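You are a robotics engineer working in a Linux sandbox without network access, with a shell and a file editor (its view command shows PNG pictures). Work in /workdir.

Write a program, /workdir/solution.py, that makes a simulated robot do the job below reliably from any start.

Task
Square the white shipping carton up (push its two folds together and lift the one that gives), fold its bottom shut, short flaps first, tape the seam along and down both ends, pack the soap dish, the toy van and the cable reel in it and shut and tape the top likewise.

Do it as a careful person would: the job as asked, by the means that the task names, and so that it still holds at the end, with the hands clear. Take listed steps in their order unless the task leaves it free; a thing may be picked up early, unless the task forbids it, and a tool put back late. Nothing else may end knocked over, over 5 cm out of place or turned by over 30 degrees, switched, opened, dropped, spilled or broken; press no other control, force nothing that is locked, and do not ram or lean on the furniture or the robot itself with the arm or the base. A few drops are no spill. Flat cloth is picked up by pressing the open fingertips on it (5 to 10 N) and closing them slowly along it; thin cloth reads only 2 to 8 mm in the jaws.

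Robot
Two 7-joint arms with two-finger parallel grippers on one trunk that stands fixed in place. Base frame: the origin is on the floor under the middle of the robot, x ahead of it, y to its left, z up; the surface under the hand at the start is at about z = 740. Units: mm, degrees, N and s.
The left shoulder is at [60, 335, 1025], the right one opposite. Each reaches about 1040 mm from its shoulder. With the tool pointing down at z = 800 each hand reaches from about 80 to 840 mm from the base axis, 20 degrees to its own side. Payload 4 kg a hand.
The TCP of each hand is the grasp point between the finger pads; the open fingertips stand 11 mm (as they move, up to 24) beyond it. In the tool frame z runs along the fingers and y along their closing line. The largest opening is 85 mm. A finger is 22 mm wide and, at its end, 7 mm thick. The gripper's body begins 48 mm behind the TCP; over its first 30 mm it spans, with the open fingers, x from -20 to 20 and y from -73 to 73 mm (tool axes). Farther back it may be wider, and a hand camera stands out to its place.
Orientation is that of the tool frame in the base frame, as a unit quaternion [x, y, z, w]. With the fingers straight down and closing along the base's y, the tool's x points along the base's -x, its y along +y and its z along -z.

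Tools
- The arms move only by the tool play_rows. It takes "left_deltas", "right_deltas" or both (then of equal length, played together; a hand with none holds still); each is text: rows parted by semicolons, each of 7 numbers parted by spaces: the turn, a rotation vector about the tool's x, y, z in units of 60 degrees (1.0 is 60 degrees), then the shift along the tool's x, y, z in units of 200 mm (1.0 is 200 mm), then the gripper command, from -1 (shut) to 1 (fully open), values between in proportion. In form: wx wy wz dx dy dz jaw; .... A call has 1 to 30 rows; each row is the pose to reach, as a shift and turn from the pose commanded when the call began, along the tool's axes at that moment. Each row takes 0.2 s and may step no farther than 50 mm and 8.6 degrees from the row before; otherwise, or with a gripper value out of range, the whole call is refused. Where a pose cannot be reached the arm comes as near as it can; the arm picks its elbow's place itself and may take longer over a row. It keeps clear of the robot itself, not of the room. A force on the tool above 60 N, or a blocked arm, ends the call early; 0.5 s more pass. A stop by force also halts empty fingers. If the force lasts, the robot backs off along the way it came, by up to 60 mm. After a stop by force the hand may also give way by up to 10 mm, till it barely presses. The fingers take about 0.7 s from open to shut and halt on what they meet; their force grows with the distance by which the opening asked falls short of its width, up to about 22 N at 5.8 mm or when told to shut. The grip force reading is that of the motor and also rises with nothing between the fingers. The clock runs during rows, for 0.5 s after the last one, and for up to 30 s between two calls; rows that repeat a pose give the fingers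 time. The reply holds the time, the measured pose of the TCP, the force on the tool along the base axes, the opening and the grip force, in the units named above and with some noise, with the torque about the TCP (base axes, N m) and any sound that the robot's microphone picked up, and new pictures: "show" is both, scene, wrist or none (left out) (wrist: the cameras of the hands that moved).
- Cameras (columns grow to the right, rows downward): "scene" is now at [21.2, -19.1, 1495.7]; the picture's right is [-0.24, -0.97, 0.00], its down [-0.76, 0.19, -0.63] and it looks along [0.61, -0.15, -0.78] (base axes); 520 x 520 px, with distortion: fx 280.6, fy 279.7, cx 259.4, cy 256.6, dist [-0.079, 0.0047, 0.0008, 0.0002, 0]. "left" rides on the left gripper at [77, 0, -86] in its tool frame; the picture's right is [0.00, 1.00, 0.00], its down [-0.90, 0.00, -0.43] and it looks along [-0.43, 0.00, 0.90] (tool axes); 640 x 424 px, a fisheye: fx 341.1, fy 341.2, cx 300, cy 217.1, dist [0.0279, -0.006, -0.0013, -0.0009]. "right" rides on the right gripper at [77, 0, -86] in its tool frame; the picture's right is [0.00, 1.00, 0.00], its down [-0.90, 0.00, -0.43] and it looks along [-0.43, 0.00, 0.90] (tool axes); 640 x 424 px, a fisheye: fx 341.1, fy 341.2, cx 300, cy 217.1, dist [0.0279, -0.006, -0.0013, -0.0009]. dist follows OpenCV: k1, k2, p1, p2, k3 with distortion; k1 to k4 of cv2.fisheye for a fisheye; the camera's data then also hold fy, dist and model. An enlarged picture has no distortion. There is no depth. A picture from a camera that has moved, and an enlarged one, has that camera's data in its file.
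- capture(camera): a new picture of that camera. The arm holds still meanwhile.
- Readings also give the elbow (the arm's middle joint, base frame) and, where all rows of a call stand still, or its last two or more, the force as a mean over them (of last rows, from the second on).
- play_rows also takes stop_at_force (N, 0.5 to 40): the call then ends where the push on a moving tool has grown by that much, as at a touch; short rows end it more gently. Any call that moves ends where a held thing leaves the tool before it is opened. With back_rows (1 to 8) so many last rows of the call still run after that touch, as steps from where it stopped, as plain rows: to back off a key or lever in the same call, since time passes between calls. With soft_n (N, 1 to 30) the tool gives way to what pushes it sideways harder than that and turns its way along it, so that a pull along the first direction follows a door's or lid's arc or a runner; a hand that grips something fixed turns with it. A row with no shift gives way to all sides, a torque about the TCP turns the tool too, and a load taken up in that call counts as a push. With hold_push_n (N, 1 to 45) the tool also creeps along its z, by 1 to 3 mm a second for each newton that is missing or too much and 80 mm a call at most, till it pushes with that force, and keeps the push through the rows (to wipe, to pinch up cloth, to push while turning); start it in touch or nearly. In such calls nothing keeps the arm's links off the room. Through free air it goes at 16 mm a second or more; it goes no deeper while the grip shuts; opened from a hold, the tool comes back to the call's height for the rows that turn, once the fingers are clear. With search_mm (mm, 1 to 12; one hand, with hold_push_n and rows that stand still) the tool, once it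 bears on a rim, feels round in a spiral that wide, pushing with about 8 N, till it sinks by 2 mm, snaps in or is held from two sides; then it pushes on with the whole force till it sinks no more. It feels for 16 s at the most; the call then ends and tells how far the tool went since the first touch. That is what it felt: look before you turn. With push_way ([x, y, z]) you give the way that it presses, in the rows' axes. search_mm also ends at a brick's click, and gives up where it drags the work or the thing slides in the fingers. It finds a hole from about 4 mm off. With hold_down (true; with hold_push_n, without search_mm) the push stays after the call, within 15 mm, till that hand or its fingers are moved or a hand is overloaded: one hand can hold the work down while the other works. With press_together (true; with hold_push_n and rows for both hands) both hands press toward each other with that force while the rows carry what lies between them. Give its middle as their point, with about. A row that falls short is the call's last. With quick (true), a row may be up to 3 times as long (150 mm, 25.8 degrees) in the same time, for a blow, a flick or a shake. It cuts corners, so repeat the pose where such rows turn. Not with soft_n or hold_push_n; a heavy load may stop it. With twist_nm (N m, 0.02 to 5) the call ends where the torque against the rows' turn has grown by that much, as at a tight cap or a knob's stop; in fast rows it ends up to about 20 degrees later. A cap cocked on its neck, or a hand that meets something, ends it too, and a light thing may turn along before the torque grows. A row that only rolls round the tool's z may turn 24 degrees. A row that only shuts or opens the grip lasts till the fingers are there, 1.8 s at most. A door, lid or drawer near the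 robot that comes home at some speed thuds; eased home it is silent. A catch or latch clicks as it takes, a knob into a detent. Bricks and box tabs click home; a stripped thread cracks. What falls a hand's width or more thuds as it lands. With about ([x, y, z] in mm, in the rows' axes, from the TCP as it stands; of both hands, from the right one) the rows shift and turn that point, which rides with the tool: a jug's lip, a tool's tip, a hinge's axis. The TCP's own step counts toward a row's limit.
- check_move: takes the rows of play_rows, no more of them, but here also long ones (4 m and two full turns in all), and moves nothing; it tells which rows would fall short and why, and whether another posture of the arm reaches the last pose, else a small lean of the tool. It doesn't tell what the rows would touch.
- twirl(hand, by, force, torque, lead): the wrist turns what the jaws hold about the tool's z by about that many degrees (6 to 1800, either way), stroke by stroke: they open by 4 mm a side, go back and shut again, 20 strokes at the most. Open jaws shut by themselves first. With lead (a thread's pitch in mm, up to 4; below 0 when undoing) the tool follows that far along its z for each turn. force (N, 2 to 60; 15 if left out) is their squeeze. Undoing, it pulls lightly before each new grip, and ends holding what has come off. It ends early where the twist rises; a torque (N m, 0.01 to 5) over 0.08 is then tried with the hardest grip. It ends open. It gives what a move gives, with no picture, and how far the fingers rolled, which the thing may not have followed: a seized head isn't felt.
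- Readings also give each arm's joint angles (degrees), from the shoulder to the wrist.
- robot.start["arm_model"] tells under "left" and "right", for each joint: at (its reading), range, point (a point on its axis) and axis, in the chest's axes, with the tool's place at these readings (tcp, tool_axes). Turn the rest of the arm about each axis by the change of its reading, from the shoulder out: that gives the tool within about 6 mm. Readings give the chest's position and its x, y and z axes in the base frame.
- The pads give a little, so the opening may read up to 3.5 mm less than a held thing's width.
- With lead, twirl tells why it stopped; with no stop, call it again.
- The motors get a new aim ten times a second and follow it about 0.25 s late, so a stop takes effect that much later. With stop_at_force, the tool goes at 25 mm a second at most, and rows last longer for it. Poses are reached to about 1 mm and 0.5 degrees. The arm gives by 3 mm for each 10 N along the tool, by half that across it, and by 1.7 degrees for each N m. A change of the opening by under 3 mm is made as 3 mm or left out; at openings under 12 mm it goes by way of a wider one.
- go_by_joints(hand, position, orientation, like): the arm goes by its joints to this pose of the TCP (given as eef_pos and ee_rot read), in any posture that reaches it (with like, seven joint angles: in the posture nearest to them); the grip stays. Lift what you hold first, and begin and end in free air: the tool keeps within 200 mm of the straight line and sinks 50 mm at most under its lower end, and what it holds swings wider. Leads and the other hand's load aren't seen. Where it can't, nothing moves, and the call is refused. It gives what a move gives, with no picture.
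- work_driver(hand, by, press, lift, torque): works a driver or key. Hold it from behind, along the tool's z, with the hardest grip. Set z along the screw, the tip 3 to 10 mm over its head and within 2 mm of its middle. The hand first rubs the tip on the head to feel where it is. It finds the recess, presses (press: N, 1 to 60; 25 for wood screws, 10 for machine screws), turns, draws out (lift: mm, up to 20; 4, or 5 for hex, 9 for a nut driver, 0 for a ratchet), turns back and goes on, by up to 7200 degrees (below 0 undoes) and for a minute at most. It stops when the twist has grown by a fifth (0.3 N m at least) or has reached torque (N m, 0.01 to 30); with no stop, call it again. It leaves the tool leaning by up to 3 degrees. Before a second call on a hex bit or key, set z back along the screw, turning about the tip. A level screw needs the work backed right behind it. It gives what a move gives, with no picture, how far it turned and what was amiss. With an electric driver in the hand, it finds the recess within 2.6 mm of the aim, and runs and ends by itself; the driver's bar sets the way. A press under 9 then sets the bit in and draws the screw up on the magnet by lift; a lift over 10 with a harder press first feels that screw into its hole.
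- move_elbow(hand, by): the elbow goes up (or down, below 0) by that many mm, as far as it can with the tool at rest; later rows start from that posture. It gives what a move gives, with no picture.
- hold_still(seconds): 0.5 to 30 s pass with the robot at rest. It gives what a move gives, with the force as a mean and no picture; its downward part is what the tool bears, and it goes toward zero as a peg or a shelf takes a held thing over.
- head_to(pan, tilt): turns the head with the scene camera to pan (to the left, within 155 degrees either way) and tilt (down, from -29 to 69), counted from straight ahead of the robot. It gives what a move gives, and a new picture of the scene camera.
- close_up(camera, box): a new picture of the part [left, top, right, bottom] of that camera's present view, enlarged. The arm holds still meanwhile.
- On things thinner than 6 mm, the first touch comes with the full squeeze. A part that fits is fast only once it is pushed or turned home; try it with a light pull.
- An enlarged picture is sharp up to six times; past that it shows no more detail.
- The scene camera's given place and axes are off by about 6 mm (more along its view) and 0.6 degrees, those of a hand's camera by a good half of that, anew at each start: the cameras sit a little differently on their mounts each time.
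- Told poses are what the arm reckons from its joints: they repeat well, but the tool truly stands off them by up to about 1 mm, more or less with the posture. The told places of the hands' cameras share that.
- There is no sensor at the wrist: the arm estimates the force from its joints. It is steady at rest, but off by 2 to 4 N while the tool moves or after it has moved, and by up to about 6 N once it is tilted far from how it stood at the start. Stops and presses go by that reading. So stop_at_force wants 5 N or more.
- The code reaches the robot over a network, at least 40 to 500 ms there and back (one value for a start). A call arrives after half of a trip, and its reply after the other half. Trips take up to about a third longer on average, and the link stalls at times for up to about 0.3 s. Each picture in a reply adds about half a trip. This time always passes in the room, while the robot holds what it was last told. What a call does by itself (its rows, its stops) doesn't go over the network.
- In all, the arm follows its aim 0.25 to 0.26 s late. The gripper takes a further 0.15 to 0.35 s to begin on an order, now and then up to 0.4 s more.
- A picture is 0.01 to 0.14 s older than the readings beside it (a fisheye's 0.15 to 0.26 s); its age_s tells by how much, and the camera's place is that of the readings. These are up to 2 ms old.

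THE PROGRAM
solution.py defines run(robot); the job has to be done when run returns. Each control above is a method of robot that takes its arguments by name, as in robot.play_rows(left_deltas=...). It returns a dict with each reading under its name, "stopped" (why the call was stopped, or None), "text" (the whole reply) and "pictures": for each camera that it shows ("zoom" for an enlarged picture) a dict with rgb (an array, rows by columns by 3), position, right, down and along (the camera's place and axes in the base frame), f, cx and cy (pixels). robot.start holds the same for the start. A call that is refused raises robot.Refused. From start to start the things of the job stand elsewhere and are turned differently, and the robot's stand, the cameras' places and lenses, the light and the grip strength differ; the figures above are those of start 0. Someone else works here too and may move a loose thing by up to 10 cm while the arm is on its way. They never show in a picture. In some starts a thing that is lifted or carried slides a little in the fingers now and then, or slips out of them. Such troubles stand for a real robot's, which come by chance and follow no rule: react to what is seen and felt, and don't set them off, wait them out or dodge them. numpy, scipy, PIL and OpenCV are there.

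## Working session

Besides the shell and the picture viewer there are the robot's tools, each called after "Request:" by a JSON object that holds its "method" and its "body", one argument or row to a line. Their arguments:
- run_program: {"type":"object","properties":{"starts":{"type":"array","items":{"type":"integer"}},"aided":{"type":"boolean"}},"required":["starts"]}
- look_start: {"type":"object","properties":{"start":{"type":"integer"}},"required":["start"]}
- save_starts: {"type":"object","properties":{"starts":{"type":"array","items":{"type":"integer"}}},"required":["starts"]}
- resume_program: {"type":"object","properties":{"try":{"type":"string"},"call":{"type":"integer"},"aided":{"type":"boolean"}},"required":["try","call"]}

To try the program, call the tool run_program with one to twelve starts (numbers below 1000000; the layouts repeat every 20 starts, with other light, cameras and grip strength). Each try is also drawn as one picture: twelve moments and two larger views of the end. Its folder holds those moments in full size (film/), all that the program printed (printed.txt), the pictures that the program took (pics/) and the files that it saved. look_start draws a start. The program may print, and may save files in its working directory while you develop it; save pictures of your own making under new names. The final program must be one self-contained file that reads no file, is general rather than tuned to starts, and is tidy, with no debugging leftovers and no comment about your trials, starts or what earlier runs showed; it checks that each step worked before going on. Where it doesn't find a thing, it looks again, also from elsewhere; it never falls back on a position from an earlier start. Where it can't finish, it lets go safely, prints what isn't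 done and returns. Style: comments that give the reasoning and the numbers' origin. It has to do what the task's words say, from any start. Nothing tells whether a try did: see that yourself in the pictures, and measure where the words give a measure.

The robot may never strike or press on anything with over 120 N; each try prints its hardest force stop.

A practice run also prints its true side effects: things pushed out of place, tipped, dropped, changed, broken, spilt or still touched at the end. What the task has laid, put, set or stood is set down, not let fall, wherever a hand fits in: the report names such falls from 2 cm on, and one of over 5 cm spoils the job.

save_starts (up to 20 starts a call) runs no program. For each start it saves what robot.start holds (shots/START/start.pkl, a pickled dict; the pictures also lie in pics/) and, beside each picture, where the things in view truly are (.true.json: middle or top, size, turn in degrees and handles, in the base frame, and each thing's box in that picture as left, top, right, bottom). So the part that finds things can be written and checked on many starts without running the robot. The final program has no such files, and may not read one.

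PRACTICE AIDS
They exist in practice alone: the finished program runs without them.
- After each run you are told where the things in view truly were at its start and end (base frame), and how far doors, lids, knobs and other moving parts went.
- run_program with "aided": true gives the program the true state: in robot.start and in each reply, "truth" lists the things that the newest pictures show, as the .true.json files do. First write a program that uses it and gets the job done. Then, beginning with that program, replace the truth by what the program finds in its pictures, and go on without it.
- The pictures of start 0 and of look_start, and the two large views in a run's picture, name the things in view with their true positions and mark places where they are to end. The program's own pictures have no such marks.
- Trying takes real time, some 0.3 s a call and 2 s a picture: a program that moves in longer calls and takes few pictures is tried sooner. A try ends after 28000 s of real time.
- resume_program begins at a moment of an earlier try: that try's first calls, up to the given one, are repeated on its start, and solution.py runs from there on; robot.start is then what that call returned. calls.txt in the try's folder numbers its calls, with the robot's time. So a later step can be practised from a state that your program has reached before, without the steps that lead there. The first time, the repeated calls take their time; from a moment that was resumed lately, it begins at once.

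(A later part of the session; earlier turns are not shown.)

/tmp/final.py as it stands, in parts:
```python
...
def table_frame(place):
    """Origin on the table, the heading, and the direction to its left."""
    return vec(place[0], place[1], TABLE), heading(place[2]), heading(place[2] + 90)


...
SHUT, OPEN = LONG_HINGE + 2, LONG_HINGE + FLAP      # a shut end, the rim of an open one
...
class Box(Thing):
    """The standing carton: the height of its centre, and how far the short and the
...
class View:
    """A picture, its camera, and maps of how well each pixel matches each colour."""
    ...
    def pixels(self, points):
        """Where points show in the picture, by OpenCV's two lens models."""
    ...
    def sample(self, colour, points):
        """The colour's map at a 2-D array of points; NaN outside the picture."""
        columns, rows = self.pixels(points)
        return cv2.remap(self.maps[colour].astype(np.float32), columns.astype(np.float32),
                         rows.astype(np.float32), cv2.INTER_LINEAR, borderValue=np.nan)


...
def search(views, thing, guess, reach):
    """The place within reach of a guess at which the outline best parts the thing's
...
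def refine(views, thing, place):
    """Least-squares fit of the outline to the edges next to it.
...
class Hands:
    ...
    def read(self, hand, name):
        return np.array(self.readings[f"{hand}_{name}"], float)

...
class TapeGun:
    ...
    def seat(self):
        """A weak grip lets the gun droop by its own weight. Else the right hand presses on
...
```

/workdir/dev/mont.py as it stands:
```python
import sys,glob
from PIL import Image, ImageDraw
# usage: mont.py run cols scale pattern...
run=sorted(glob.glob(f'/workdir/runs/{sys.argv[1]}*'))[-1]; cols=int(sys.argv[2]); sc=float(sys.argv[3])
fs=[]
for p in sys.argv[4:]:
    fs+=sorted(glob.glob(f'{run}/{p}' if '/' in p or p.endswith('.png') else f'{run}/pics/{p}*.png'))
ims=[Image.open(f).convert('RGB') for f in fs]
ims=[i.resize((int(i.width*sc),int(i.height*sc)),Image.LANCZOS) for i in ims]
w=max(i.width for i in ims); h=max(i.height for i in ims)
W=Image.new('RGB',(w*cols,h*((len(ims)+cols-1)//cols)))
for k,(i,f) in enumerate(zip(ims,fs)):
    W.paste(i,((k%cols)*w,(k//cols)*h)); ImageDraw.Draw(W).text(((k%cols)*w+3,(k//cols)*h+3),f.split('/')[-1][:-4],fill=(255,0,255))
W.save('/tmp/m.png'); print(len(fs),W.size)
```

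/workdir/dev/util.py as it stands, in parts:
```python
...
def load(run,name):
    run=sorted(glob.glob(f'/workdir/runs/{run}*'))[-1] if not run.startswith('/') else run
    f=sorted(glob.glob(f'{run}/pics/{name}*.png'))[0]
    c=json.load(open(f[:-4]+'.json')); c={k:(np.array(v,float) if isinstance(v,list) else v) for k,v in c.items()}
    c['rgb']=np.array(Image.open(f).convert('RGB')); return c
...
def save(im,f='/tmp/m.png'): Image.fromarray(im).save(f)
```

```bash
cd /workdir; f(){ sed -E 's/ M\[[^]]*\]//g' | cut -c1-${1:-200}; }; echo "#13"; grep -B8 FAIL runs/040_start13/log.txt | f; echo "#2"; sed -n '/hold_down/,/lay_strip | R/p' runs/040_start2/log.txt | head -24 | f; echo "#17"; sed -n '/== 10/,/FAIL/p' runs/040_start17/log.txt | f 230; python3 -c "
import pickle; s=pickle.load(open('shots/0/start.pkl','rb')); print([j['range'] for j in s['arm_model']['left']['joints']] if 'joints' in s['arm_model']['left'] else s['arm_model']['left'])"
```

```text
#13
  GUN {'centre': [409.0, 80.0, 1118.0], 'yaw': -75.0, 'tilt': 39, 'handles': [[373.0, 146.0, 1177.0]]} model centre [407.8 81.8 1121.9] [406.8 85.8 1147.0]
  LOC 15 tape gun 1 guess [0 0 20 0] seen [6.2 -5.5 38.8 -23.9] 0.87
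97 t224 travel | L p[266 -75 1162] e[-0.5 0.6 0.1] F[-2.3 -2.2 -2.7] w22 q[25 -11 -47 113 33 33 -44]
98 t227 travel | R p[460 105 1056] e[-0.3 -0.2 -0.3] F[-0.8 0.7 -1.0] w85 q[42 43 -16 43 11 96 -11]
  LOC 16 carton 1 guess [410 60 42] seen [408.5 64.1 43.0] 0.94 true [408.4 60.6 43.0] err [0.1 3.5 -0.0]
101 t231 hold_down | R p[459 111 931] e[0.3 0.5 10.4] F[-0.1 0.1 15.1] w62 q[40 45 -16 62 12 74 -12]
   TEXT 102 left hand out of reach, approached as far as the arm can: row 1 (row 1: the arm would meet the other arm; short by 4.0 mm and 1.0 degrees)
102 t232 lay_strip | L p[267 -74 1163] e[0.0 0.0 0.0] F[-1.0 -2.5 -4.3] w22 q[25 -11 -47 113 32 34 -43]
FAIL 7 tape the seam (bottom) Trouble left hand out of reach, approached as far as the arm can: row 1 (row 1: the arm would meet the other arm; short by 4.0 mm and 1.0 degrees)
#2
104 t252 hold_down | R p[456 118 932] e[1.1 0.5 10.7] F[-1.4 -1.9 14.2] w62 q[39 46 -20 61 15 75 -14]
105 t255 lay_strip | L p[266 -72 1050] e[0.1 0.5 0.3] F[-0.3 0.2 -4.9] w22 q[-23 -17 -91 125 42 16 -61]
106 t256 roll | L p[279 -60 1052] e[-1.7 -1.4 0.0] F[-3.5 -3.0 -6.8] w22 q[-20 -15 -85 127 44 14 -60]
107 t257 roll | L p[280 -59 1052] e[-1.4 -1.6 0.2] F[-4.4 -2.5 -6.6] w22 q[-20 -14 -85 127 44 14 -60]
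108 t258 roll | L p[281 -58 1052] e[-2.3 -1.8 0.1] F[-3.6 -3.3 -6.5] w22 q[-19 -14 -84 127 44 14 -60]
109 t259 roll | L p[282 -57 1052] e[-2.8 -2.0 0.5] F[-3.8 -4.1 -6.3] w22 q[-19 -14 -83 128 44 13 -60]
110 t260 roll | L p[284 -57 1052] e[-2.5 -3.0 0.0] F[-4.5 -4.5 -6.0] w22 q[-19 -14 -83 128 44 13 -60]
111 t261 roll | L p[284 -56 1052] e[-3.0 -3.6 0.4] F[-4.5 -4.9 -6.1] w22 q[-18 -13 -82 128 45 13 -60]
112 t262 roll | L p[286 -55 1052] e[-3.0 -3.9 0.2] F[-4.7 -5.3 -5.7] w22 q[-18 -13 -81 128 45 12 -60]
113 t263 roll | L p[287 -54 1052] e[-3.7 -4.1 0.4] F[-5.9 -6.0 -5.1] w22 q[-17 -13 -80 128 45 12 -60]
   TEXT 114 heard: rip
114 t265 roll | L p[284 -55 1070] e[-2.9 -3.2 -1.2] F[-3.2 -2.5 -6.4] w22 q[-8 -11 -75 125 43 18 -57]
   TEXT 115 heard: rip
115 t267 roll | L p[285 -55 1090] e[-2.0 -2.7 -1.0] F[-4.5 -2.3 -7.8] w22 q[2 -11 -65 123 39 22 -52]
116 t270 lay_strip | L p[274 -65 1111] e[0.1 0.7 -0.1] F[0.0 0.9 -4.2] w22 q[-10 -13 -84 117 45 35 -54]
117 t271 roll | L p[269 -70 1101] e[0.4 0.5 0.6] F[-0.1 1.0 -3.5] w22 q[-15 -15 -89 118 44 32 -55]
118 t272 roll | L p[269 -69 1100] e[-0.0 1.3 1.3] F[0.0 0.1 -1.8] w22 q[-15 -15 -88 118 44 32 -55]
   TEXT 119 heard: rip
119 t273 roll | L p[269 -69 1099] e[-0.1 0.9 1.5] F[-0.2 -0.5 0.9] w22 q[-16 -16 -89 118 44 32 -55]
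   TEXT 120 heard: rip
120 t275 roll | L p[284 -55 1098] e[-0.2 0.3 1.9] F[-0.8 -0.8 2.4] w22 q[-13 -14 -84 120 46 30 -55]
   TEXT 121 heard: rip
121 t276 roll | L p[298 -40 1098] e[-0.2 1.2 2.0] F[-0.5 0.0 3.5] w22 q[-7 -13 -77 122 49 29 -55]
   TEXT 122 heard: rip
#17
== 10 spread the top flaps
164 t352 travel | L p[520 134 1033] e[0.0 -0.7 -0.1] F[-1.5 -1.1 -1.1] w0 q[171 -57 96 57 47 112 114] | R p[384 135 1032] e[-0.0 -0.1 0.1] F[-1.3 3.5 0.7] w0 q[38 40 -58 76 58 84 84]
  LOC 19 carton 2 guess [455 135 90] seen [452.5 132.3 89.4] 0.81 true [454.0 134.5 90.0] err [-1.5 -2.2 -0.6]
168 t357 spread_long_flaps | L p[582 134 886] e[0.7 -0.8 3.1] F[-1.1 -0.9 5.0] w0 q[167 -66 100 75 62 88 110] | R p[318 136 886] e[-1.5 0.5 2.4] F[-0.4 2.8 5.4] w0 q[44 47 -52 94 67 71 60]
170 t363 spread_long_flaps | L p[543 135 984] e[-0.1 0.2 -0.1] F[-1.4 -0.8 -1.3] w0 q[170 -61 97 60 51 107 114] | R p[362 134 983] e[-0.4 -0.5 0.9] F[-1.8 0.9 -1.0] w0 q[38 41 -57 83 60 79 76]
-- done 10 call 171 t363 btf=-38 fbf=90 ftf=-38 lbf=90 lw=88 rbf=90 err[-27 2 0]
== 11 make room
172 t368 travel | L p[400 430 1100] e[0.0 0.0 0.0] F[-1.5 -0.2 -0.4] w0 q[107 -8 118 92 7 84 10]
-- done 11 call 173 t368 bbf=90 btf=-38 fbf=90 ftf=-38 lbf=90 lw=88 rbf=90 err[-27 2 0]
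== 12 pack the soap dish
174 t371 travel | R p[472 -66 912] e[-1.3 -0.8 -0.7] F[-2.0 0.9 0.3] w72 q[-3 50 -68 88 47 75 116]
  LOC 20 soap dish 1 guess [473 -65 7] seen [471.2 -67.3 6.2] 1.00 true [473.0 -66.0 6.0] err [-1.8 -1.3 0.2]
177 t374 pick | R p[470 -68 818] e[-1.1 -0.8 -0.5] F[-2.6 2.0 0.0] w72 q[-1 56 -61 95 54 64 110]
178 t376 pick | R p[470 -68 773] e[-1.3 -0.6 -0.4] F[-2.4 1.6 0.9] w72 q[0 60 -58 96 59 59 107]
179 t378 grip | R p[470 -68 773] e[-1.4 -0.6 -0.3] F[-3.1 1.8 1.4] w54 q[0 60 -58 96 59 59 107]
181 t380 set_down | R p[471 -68 823] e[-0.5 -0.9 -0.3] F[-1.4 1.4 -0.6] w54 q[-1 56 -61 94 54 64 111]
182 t383 travel | R p[470 107 962] e[-0.8 0.0 0.4] F[-1.8 2.6 -0.8] w54 q[25 55 -62 56 46 90 108]
183 t385 set_down | R p[470 107 816] e[-0.5 -0.2 -0.5] F[-3.3 2.0 0.2] w54 q[23 64 -57 68 53 73 102]
   TEXT 184 stopped in row 4 (right hand): the force on the tool changed by as much as was asked; the commanded pose now lies on the row's line, as far along as the tool got
184 t388 set_down | R p[471 107 778] e[0.0 0.0 0.0] F[-2.0 1.5 1.1] w54 q[23 67 -55 69 54 69 101]
185 t389 grip | R p[471 106 777] e[-0.4 -0.4 -0.8] F[0.2 1.1 0.1] w64 q[23 67 -55 70 54 69 101]
187 t393 set_down | R p[470 107 960] e[-1.4 0.1 -0.8] F[-1.1 0.6 -0.9] w64 q[25 55 -61 56 46 89 109]
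-- done 12 call 188 t393 bbf=90 btf=-38 fbf=90 ftf=-38 lbf=90 lw=88 rbf=90 err[-14 3 1]
== 13 pack the toy van
189 t399 travel | R p[476 -150 918] e[-0.5 -0.0 -0.7] F[-0.7 0.5 -0.7] w57 q[5 30 -27 96 16 58 -36]
  LOC 21 toy van 1 guess [476 -150 1] seen [484.1 -152.8 6.0] 1.00 true [482.0 -151.0 6.0] err [2.1 -1.8 0.0]
192 t402 pick | R p[484 -153 823] e[-0.3 0.1 -0.7] F[-2.5 1.5 -0.3] w57 q[7 39 -24 101 21 44 -35]
193 t405 pick | R p[484 -153 777] e[0.4 -0.4 -1.1] F[-1.9 1.1 0.6] w57 q[8 43 -22 103 25 38 -38]
194 t406 grip | R p[484 -153 777] e[0.1 -0.1 -1.1] F[-1.6 1.5 0.8] w32 q[8 43 -22 103 25 38 -38]
196 t408 set_down | R p[484 -153 828] e[0.0 -0.5 -0.4] F[-1.4 0.0 -0.2] w32 q[6 38 -24 101 21 45 -35]
197 t415 travel | R p[469 163 966] e[-1.7 0.2 -0.4] F[-1.7 1.3 0.0] w32 q[35 59 -57 41 47 95 111]
198 t417 set_down | R p[470 163 820] e[-0.7 -0.2 -1.5] F[-2.3 1.4 0.1] w32 q[32 67 -55 55 51 78 105]
   TEXT 199 stopped in row 4 (right hand): the force on the tool changed by as much as was asked; the commanded pose now lies on the row's line, as far along as the tool got
199 t421 set_down | R p[471 135 773] e[0.0 0.0 0.0] F[-1.7 1.4 -0.2] w32 q[28 68 -53 63 52 70 103]
200 t422 grip | R p[470 134 773] e[-1.0 -0.5 -0.1] F[-0.9 1.5 1.5] w49 q[28 68 -53 64 52 70 103]
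202 t426 set_down | R p[469 134 966] e[-1.6 -0.9 0.0] F[-2.4 1.8 0.1] w49 q[30 56 -58 49 45 92 110]
-- done 13 call 203 t426 bbf=90 btf=-38 fbf=90 ftf=-38 lbf=90 lw=88 rbf=90 err[-9 3 0]
== 14 pack the cable reel
205 t435 travel | R p[492 -225 915] e[0.3 -0.9 -1.0] F[-1.4 2.4 0.3] w66 q[-6 27 -13 100 -11 54 -83]
  LOC 22 cable reel 1 guess [492 -224 -3] seen [490.6 -231.7 -0.9] 0.94 true [490.0 -226.0 6.0] err [0.6 -5.7 -6.9]
208 t437 pick | R p[491 -232 820] e[0.4 -0.3 -1.0] F[0.5 0.9 -0.2] w66 q[-6 37 -13 106 -12 39 -78]
209 t440 pick | R p[491 -232 775] e[0.0 -0.3 -1.0] F[-0.8 2.1 0.4] w66 q[-6 42 -13 108 -12 32 -77]
210 t442 grip | R p[491 -232 775] e[0.1 -0.3 -0.9] F[-0.5 2.1 0.1] w48 q[-6 42 -12 108 -12 32 -77]
212 t444 set_down | R p[491 -232 825] e[0.1 -0.3 -1.2] F[-1.6 2.4 -1.0] w48 q[-7 36 -14 106 -11 40 -80]
213 t448 travel | R p[443 194 963] e[-2.0 -1.1 -1.1] F[-1.7 0.8 -1.4] w48 q[40 48 -18 53 0 74 -116]
215 t450 travel | R p[445 196 964] e[-0.1 0.7 0.0] F[-2.1 0.8 -1.2] w48 q[40 48 -18 52 0 74 -117]
216 t452 set_down | R p[446 196 819] e[0.6 1.2 0.1] F[-1.5 1.0 -0.9] w48 q[39 56 -18 64 1 55 -114]
   TEXT 217 stopped in row 4 (right hand): the force on the tool changed by as much as was asked; the commanded pose now lies on the row's line, as far along as the tool got
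217 t455 set_down | R p[446 196 774] e[0.0 0.0 0.0] F[-1.4 -0.7 -0.1] w48 q[39 59 -17 66 1 50 -113]
218 t457 grip | R p[446 196 774] e[0.0 0.0 -0.1] F[-1.1 -0.2 -1.1] w58 q[39 59 -17 66 1 50 -113]
220 t460 set_down | R p[445 195 964] e[-0.4 -0.1 -0.1] F[-2.7 0.8 -1.9] w58 q[40 48 -18 52 -0 74 -116]
-- done 14 call 221 t460 bbf=90 btf=-38 fbf=90 ftf=-38 lbf=90 lw=88 rbf=90 err[-4 1 -3]
== 15 fold the short flaps (top)
222 t464 travel | L p[455 285 1004] e[-0.2 -0.7 0.4] F[-0.4 1.0 -0.3] w0 q[137 -19 134 100 -2 66 -91] | R p[455 -16 1004] e[0.2 -0.3 0.4] F[-0.6 0.5 -0.1] w0 q[21 24 -14 87 -8 62 -120]
  LOC 23 carton 2 guess [455 135 90] seen [460.1 130.3 92.0] 0.54 true [459.1 134.5 93.0] err [1.0 -4.2 -1.0]
226 t471 fold_short_flaps | L p[455 202 829] e[0.0 -2.2 1.9] F[0.1 -3.0 3.9] w0 q[167 -38 139 111 35 44 -138] | R p[455 68 829] e[0.4 2.5 2.4] F[-0.7 3.4 3.4] w0 q[43 46 -3 79 3 55 -137]
228 t484 fold_short_flaps | L p[455 204 934] e[0.4 0.5 0.1] F[-0.4 0.3 -1.1] w0 q[147 -30 121 106 20 55 -122] | R p[454 66 934] e[-0.5 -0.8 0.1] F[-1.0 1.3 -0.2] w0 q[36 35 -9 81 -3 58 -131]
-- done 15 call 229 t484 bbf=90 btf=-38 fbf=90 ftf=-38 lbf=90 ltf=90 lw=88 rbf=90 rtf=88 err[-4 1 -3]
== 16 move it to the taping place (top)
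230 t491 travel | L p[455 281 968] e[-0.2 -0.5 0.6] F[-0.5 -0.4 1.1] w0 q[125 -30 114 105 11 60 -103] | R p[454 -12 968] e[-0.5 -0.4 -0.3] F[-2.1 1.5 1.4] w0 q[-4 35 -54 92 18 54 40]
  LOC 24 carton 2 guess [455 135 90] seen [461.5 134.0 91.2] 0.41 true [459.1 134.5 93.0] err [2.3 -0.5 -1.8]
234 t496 travel | L p[400 430 1100] e[0.3 0.3 -0.3] F[-1.4 -0.2 -1.0] w0 q[101 -35 77 92 34 96 -23] | R p[401 -331 1101] e[0.6 -0.8 0.6] F[-1.7 1.0 0.9] w0 q[-30 6 -32 92 3 84 -3]
  LOC 25 carton 1 guess [455 135 90] seen [463.5 135.4 94.4] 0.71 true [459.1 134.5 93.0] err [4.3 0.9 1.4]
238 t502 travel | L p[452 280 968] e[0.1 -1.2 -0.1] F[-1.1 0.4 -0.1] w0 q[125 -28 115 106 9 58 -106] | R p[475 -10 968] e[0.3 0.9 0.5] F[0.3 3.6 0.6] w0 q[-4 39 -55 86 20 59 45]
  LOC 26 carton 2 guess [463 135 94] seen [461.9 134.8 91.8] 0.41 true [459.1 134.5 93.0] err [2.8 0.3 -1.2]
242 t508 travel | L p[400 430 1100] e[0.2 0.2 0.0] F[-1.8 -0.4 0.2] w0 q[101 -34 77 92 34 95 -23] | R p[400 -331 1100] e[0.2 -0.6 -0.1] F[-1.3 0.8 -1.6] w0 q[-30 6 -32 92 3 84 -3]
  LOC 27 carton 1 guess [463 135 94] seen [463.5 135.5 94.4] 0.70 true [459.1 134.5 93.0] err [4.3 1.0 1.4]
246 t514 travel | L p[452 281 968] e[-0.4 -0.8 0.4] F[-1.0 -0.2 -1.5] w0 q[125 -28 115 107 9 58 -105] | R p[475 -10 968] e[0.4 -0.0 -0.3] F[-0.5 1.8 0.5] w0 q[-4 38 -54 87 19 58 45]
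  LOC 28 carton 2 guess [463 135 94] seen [461.6 135.3 91.9] 0.43 true [459.1 134.5 93.0] err [2.5 0.8 -1.1]
250 t519 travel | L p[400 430 1100] e[0.5 0.0 0.0] F[0.6 -1.6 -0.4] w0 q[101 -35 77 92 34 96 -23] | R p[400 -330 1100] e[0.1 -0.4 -0.1] F[-1.3 2.3 0.3] w0 q[-30 5 -33 92 3 84 -3]
  LOC 29 carton 1 guess [463 135 94] seen [463.4 135.4 94.4] 0.71 true [459.1 134.5 93.0] err [4.2 0.9 1.4]
254 t526 travel | L p[452 281 968] e[-0.1 -0.3 -0.0] F[-1.2 -0.8 0.3] w0 q[125 -28 115 107 8 57 -105] | R p[474 -10 968] e[-0.1 0.1 0.1] F[-1.2 1.8 0.1] w0 q[-4 38 -55 87 19 58 45]
  LOC 30 carton 2 guess [463 135 94] seen [461.8 135.1 92.1] 0.44 true [459.1 134.5 93.0] err [2.6 0.6 -0.9]
258 t531 travel | L p[400 430 1099] e[0.2 0.0 -0.6] F[-0.4 -0.3 0.8] w0 q[101 -34 77 92 34 95 -23] | R p[400 -331 1100] e[-0.1 -0.8 0.3] F[-1.6 2.0 0.3] w0 q[-31 5 -34 92 3 84 -3]
  LOC 31 carton 1 guess [463 135 94] seen [463.4 135.4 94.4] 0.71 true [459.1 134.5 93.0] err [4.3 0.9 1.4]
262 t537 travel | L p[452 281 968] e[-0.4 -0.3 -0.0] F[-1.2 0.0 1.0] w0 q[125 -28 115 107 8 57 -104] | R p[474 -11 968] e[-0.1 -0.1 0.2] F[0.0 1.8 0.1] w0 q[-4 38 -54 87 19 58 45]
  LOC 32 carton 2 guess [463 135 94] seen [461.6 134.6 91.7] 0.43 true [459.1 134.5 93.0] err [2.4 0.1 -1.3]
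266 t542 travel | L p[400 430 1100] e[0.2 0.5 0.2] F[0.1 0.5 0.5] w0 q[100 -34 78 92 33 95 -21] | R p[400 -330 1100] e[0.5 0.2 -0.5] F[-1.6 3.0 0.0] w0 q[-30 6 -33 92 3 84 -3]
  LOC 33 carton 1 guess [463 135 94] seen [463.4 135.4 94.4] 0.71 true [459.1 134.5 93.0] err [4.3 0.9 1.4]
FAIL 16 move it to the taping place (top) Trouble the carton does not stay in one place
{'at': [3.31, 17.16, -31.73, 79.21, 8.97, 86.14, 145.47], 'range': [[-175.0, 175.0], [-126.0, 126.0], [-175.0, 175.0], [2.0, 145.0], [-175.0, 175.0], [-117.0, 117.0], [-175.0, 175.0]], 'point': [[60.0, 330.0, -128.4], [60.3, 335.4, 0.0], [122.6, 338.1, 201.0], [181.1, 329.3, 403.0], [348.9, 206.3, 389.9], [436.0, 146.3, 382.8], [435.8, 146.3, 215.3]], 'axis': [[0.0, 0.0, -1.0], [0.0577, 0.9983, 0.0], [0.2945, -0.017, 0.9555], [0.5508, 0.8201, -0.1551], [0.8223, -0.565, -0.0676], [0.5664, 0.8242, 0.0004], [-0.0001, 0.0006, -1.0]], 'slides': [False, False, False, False, False, False, False], 'tcp': [435.8, 146.4, 73.3], 'tool_axes': [[-1.0, -0.0005, 0.0001], [-0.0005, 1.0, 0.0006], [-0.0001, 0.0006, -1.0]]}
```

```bash
cd /workdir; python3 - <<'E'
import pickle,glob,numpy as np,cv2
from PIL import Image
exec(''.join(open(f).read() for f in sorted(glob.glob('src/[abc]_*.py'))))
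# rectified end walls from the pictures taken after taping
tiles=[]
for s in (0,2,6,12,17):
    log=open(f'runs/040_start{s}/log.txt').read()
    import re
    n=int(re.search(r'== 8.*?LOC (\d+)',log,re.S)[1]); d=pickle.load(open(f'runs/040_start{s}/loc{n:03d}.pkl','rb'))
    t=d['true']; o,u,a=table_frame(t); col=[]
    import json
    cl=[l for l in open(f'runs/040_start{s}/calls.txt')]
    fs=sorted(glob.glob(f'runs/040_start{s}/pics/*_scene.png'))
    # scene picture just before this loc
    lefts=sorted(glob.glob(f'runs/040_start{s}/pics/*_left.png'))
    k=[f for f in lefts if np.array_equal(np.array(Image.open(f).convert('RGB')),d['pics'][0]['rgb'])][0]
    f=[f for f in fs if f.split('/')[-1]<k.split('/')[-1]][-1]
    c=json.load(open(f[:-4]+'.json')); c['rgb']=np.array(Image.open(f).convert('RGB'))
    for cam,side in ((d['pics'][0],1),(c,-1)):
        v=View(cam); ys=np.arange(-90,90,.6); zs=np.arange(20,-110,-.6)
        P=o+side*u*103.5+ys[None,:,None]*a+(175+zs[:,None,None])*Z
        cc,rr=v.pixels(P); im=cv2.remap(np.array(cam['rgb']),cc.astype('f4'),rr.astype('f4'),cv2.INTER_CUBIC)
        for z in (0,-20,-40,-60): cv2.line(im,(0,int((20-z)/.6)),(60,int((20-z)/.6)),(0,0,255),1)
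        col.append(im)
    tiles.append(np.vstack(col))
Image.fromarray(np.hstack(tiles)).save('/tmp/m1.png')
E
ls runs/040_start17/pics | grep png | tail -42 | tr '\n' ' '
```

```text
123_right.png 171_scene.png 174_left.png 175_right.png 179_scene.png 182_left.png 183_right.png 194_scene.png 197_left.png 198_right.png 202_scene.png 204_scene.png 207_right.png 220_scene.png 223_right.png 236_scene.png 240_right.png 255_scene.png 258_left.png 259_right.png 263_scene.png 266_left.png 267_right.png 269_scene.png 271_scene.png 274_left.png 275_right.png 277_scene.png 279_scene.png 282_left.png 283_right.png 285_scene.png 287_scene.png 290_left.png 291_right.png 293_scene.png 295_scene.png 298_left.png 299_right.png 301_scene.png 303_scene.png 304_scene.png 
```

View /tmp/m1.png

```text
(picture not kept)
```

```bash
cd /workdir; python3 dev/mont.py 040_start17 3 1 255_scene 258_left 259_right 266_left 267_right 269_scene
```

```text
6 (1920, 1040)
```

View /tmp/m.png

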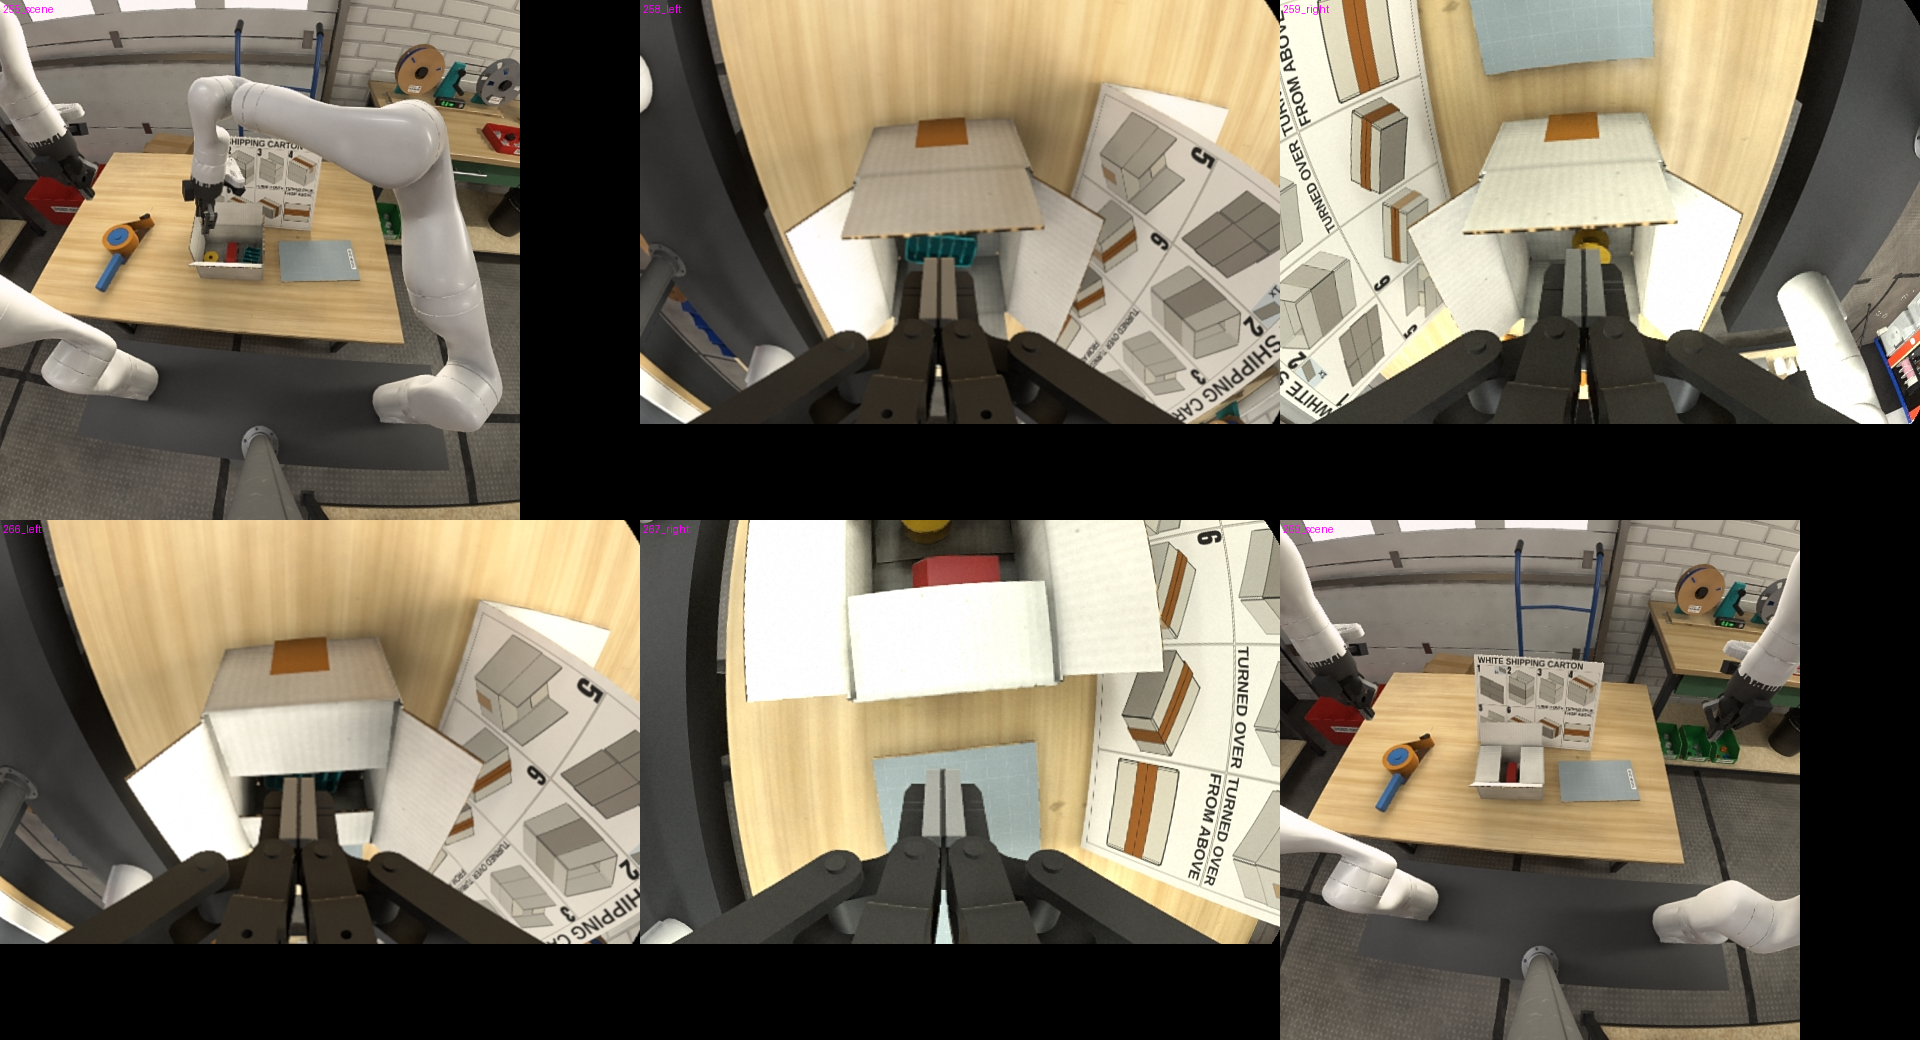

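```bash
cd /workdir
for s in 0 2 6 12 13 17; do echo $s $(grep -E "^-- done" runs/040_start$s/log.txt | sed -E 's/.*done ([0-9]+) .*lw=([0-9]+).*/\1:\2/' | grep -v done | tr '\n' ' '); done
cat > /tmp/t1.py <<'E'
import pickle,glob,numpy as np,cv2,re
exec(''.join(open(f).read() for f in sorted(glob.glob('/workdir/src/[abc]_*.py'))))
np.set_printoptions(precision=2,suppress=True,linewidth=200)
for s in (0,2,6,12,17):
    log=open(f'runs/040_start{s}/log.txt').read()
    n=int(re.search(r'== 8.*?LOC (\d+)',log,re.S)[1]); d=pickle.load(open(f'runs/040_start{s}/loc{n:03d}.pkl','rb'))
    box=Box(OPEN,90,90); V=[View(p) for p in d['pics']]
    both,sh=refine(V,box,d['guess']); one,sh1=refine(V[:1],box,both)
    def warm(v):
        rgb=cv2.GaussianBlur(np.asarray(v.camera['rgb'],np.float32),(0,0),.7); r,g,b=np.log(rgb+8).transpose(2,0,1); w=(g-b)+(r-g)/2
        return w-np.median(w[v.maps['wood']])
    for v in V: v.maps['w']=warm(v)
    out=[]
    for pl in (d['true'],both,one):
        o,u,a=table_frame(pl); zs=np.arange(0,-90,-1.)
        P=o+u*103.5+np.array([-10,0,10])[None,:,None]*a+(175+zs[:,None,None])*Z
        w=V[0].sample('w',P).mean(1); out.append(zs[np.where(w>0.1)[0][-1]])
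    o,u,a=table_frame(both); P=o+np.arange(-90,91,20)[:,None,None]*u+np.array([-12,0,12])[None,:,None]*a+175*Z
    print(s,'end',out,'tape %.2f card %.2f'%(w[25],w[80]),both-d['true'],one-d['true'],'top R',V[1].sample('w',P).max(1))
E
python3 /tmp/t1.py
```

```text
0 1:92 2:89 3:90 4:90 5:89 6:87 7:87 8:87 9:87 10:87
2 1:92 2:89 3:88 4:88 5:87 6:87 7:87 8:87 9:87
6 2:89 3:90 4:89 5:89 6:87 7:87 8:87 9:87
12 1:92 2:88 3:89 4:89 5:87 6:87 7:87 8:87 9:87 10:87
13 1:92 2:90 3:89 4:89 5:87 6:87
17 1:92 2:88 3:90 4:89 5:91 6:88 7:88 8:88 9:88 10:88 11:88 12:88 13:88 14:88 15:88
0 end [np.float64(-44.0), np.float64(-45.0), np.float64(-49.0)] tape 0.86 card -0.21 [-1.85  0.9   0.34] [-4.02 -0.24  0.04] top R [0.27 0.31 0.42 0.49 0.57 0.63 0.69  nan  nan  nan]
2 end [np.float64(-67.0), np.float64(-61.0), np.float64(-70.0)] tape 0.68 card -0.09 [ 2.31  2.39 -0.28] [-1.69 -0.75 -0.24] top R [0.48 0.51 0.57 0.61 0.63 0.67  nan  nan  nan  nan]
6 end [np.float64(-63.0), np.float64(-63.0), np.float64(-67.0)] tape 0.73 card -0.19 [-1.49  1.3  -0.59] [-2.93 -0.01 -0.42] top R [0.44 0.49 0.55 0.6  0.66 0.69  nan  nan  nan  nan]
12 end [np.float64(-65.0), np.float64(-70.0), np.float64(-68.0)] tape 0.75 card -0.21 [-3.04 -0.87 -0.1 ] [-3.3   0.43 -0.29] top R [0.55 0.56 0.6  0.63 0.67 0.69  nan  nan  nan  nan]
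17 end [np.float64(-57.0), np.float64(-66.0), np.float64(-71.0)] tape 0.80 card -0.18 [-2.43 -4.96 -0.48] [-4.9  -7.01 -0.52] top R [0.57 0.58 0.59 0.65 0.67 0.7   nan  nan  nan  nan]
```

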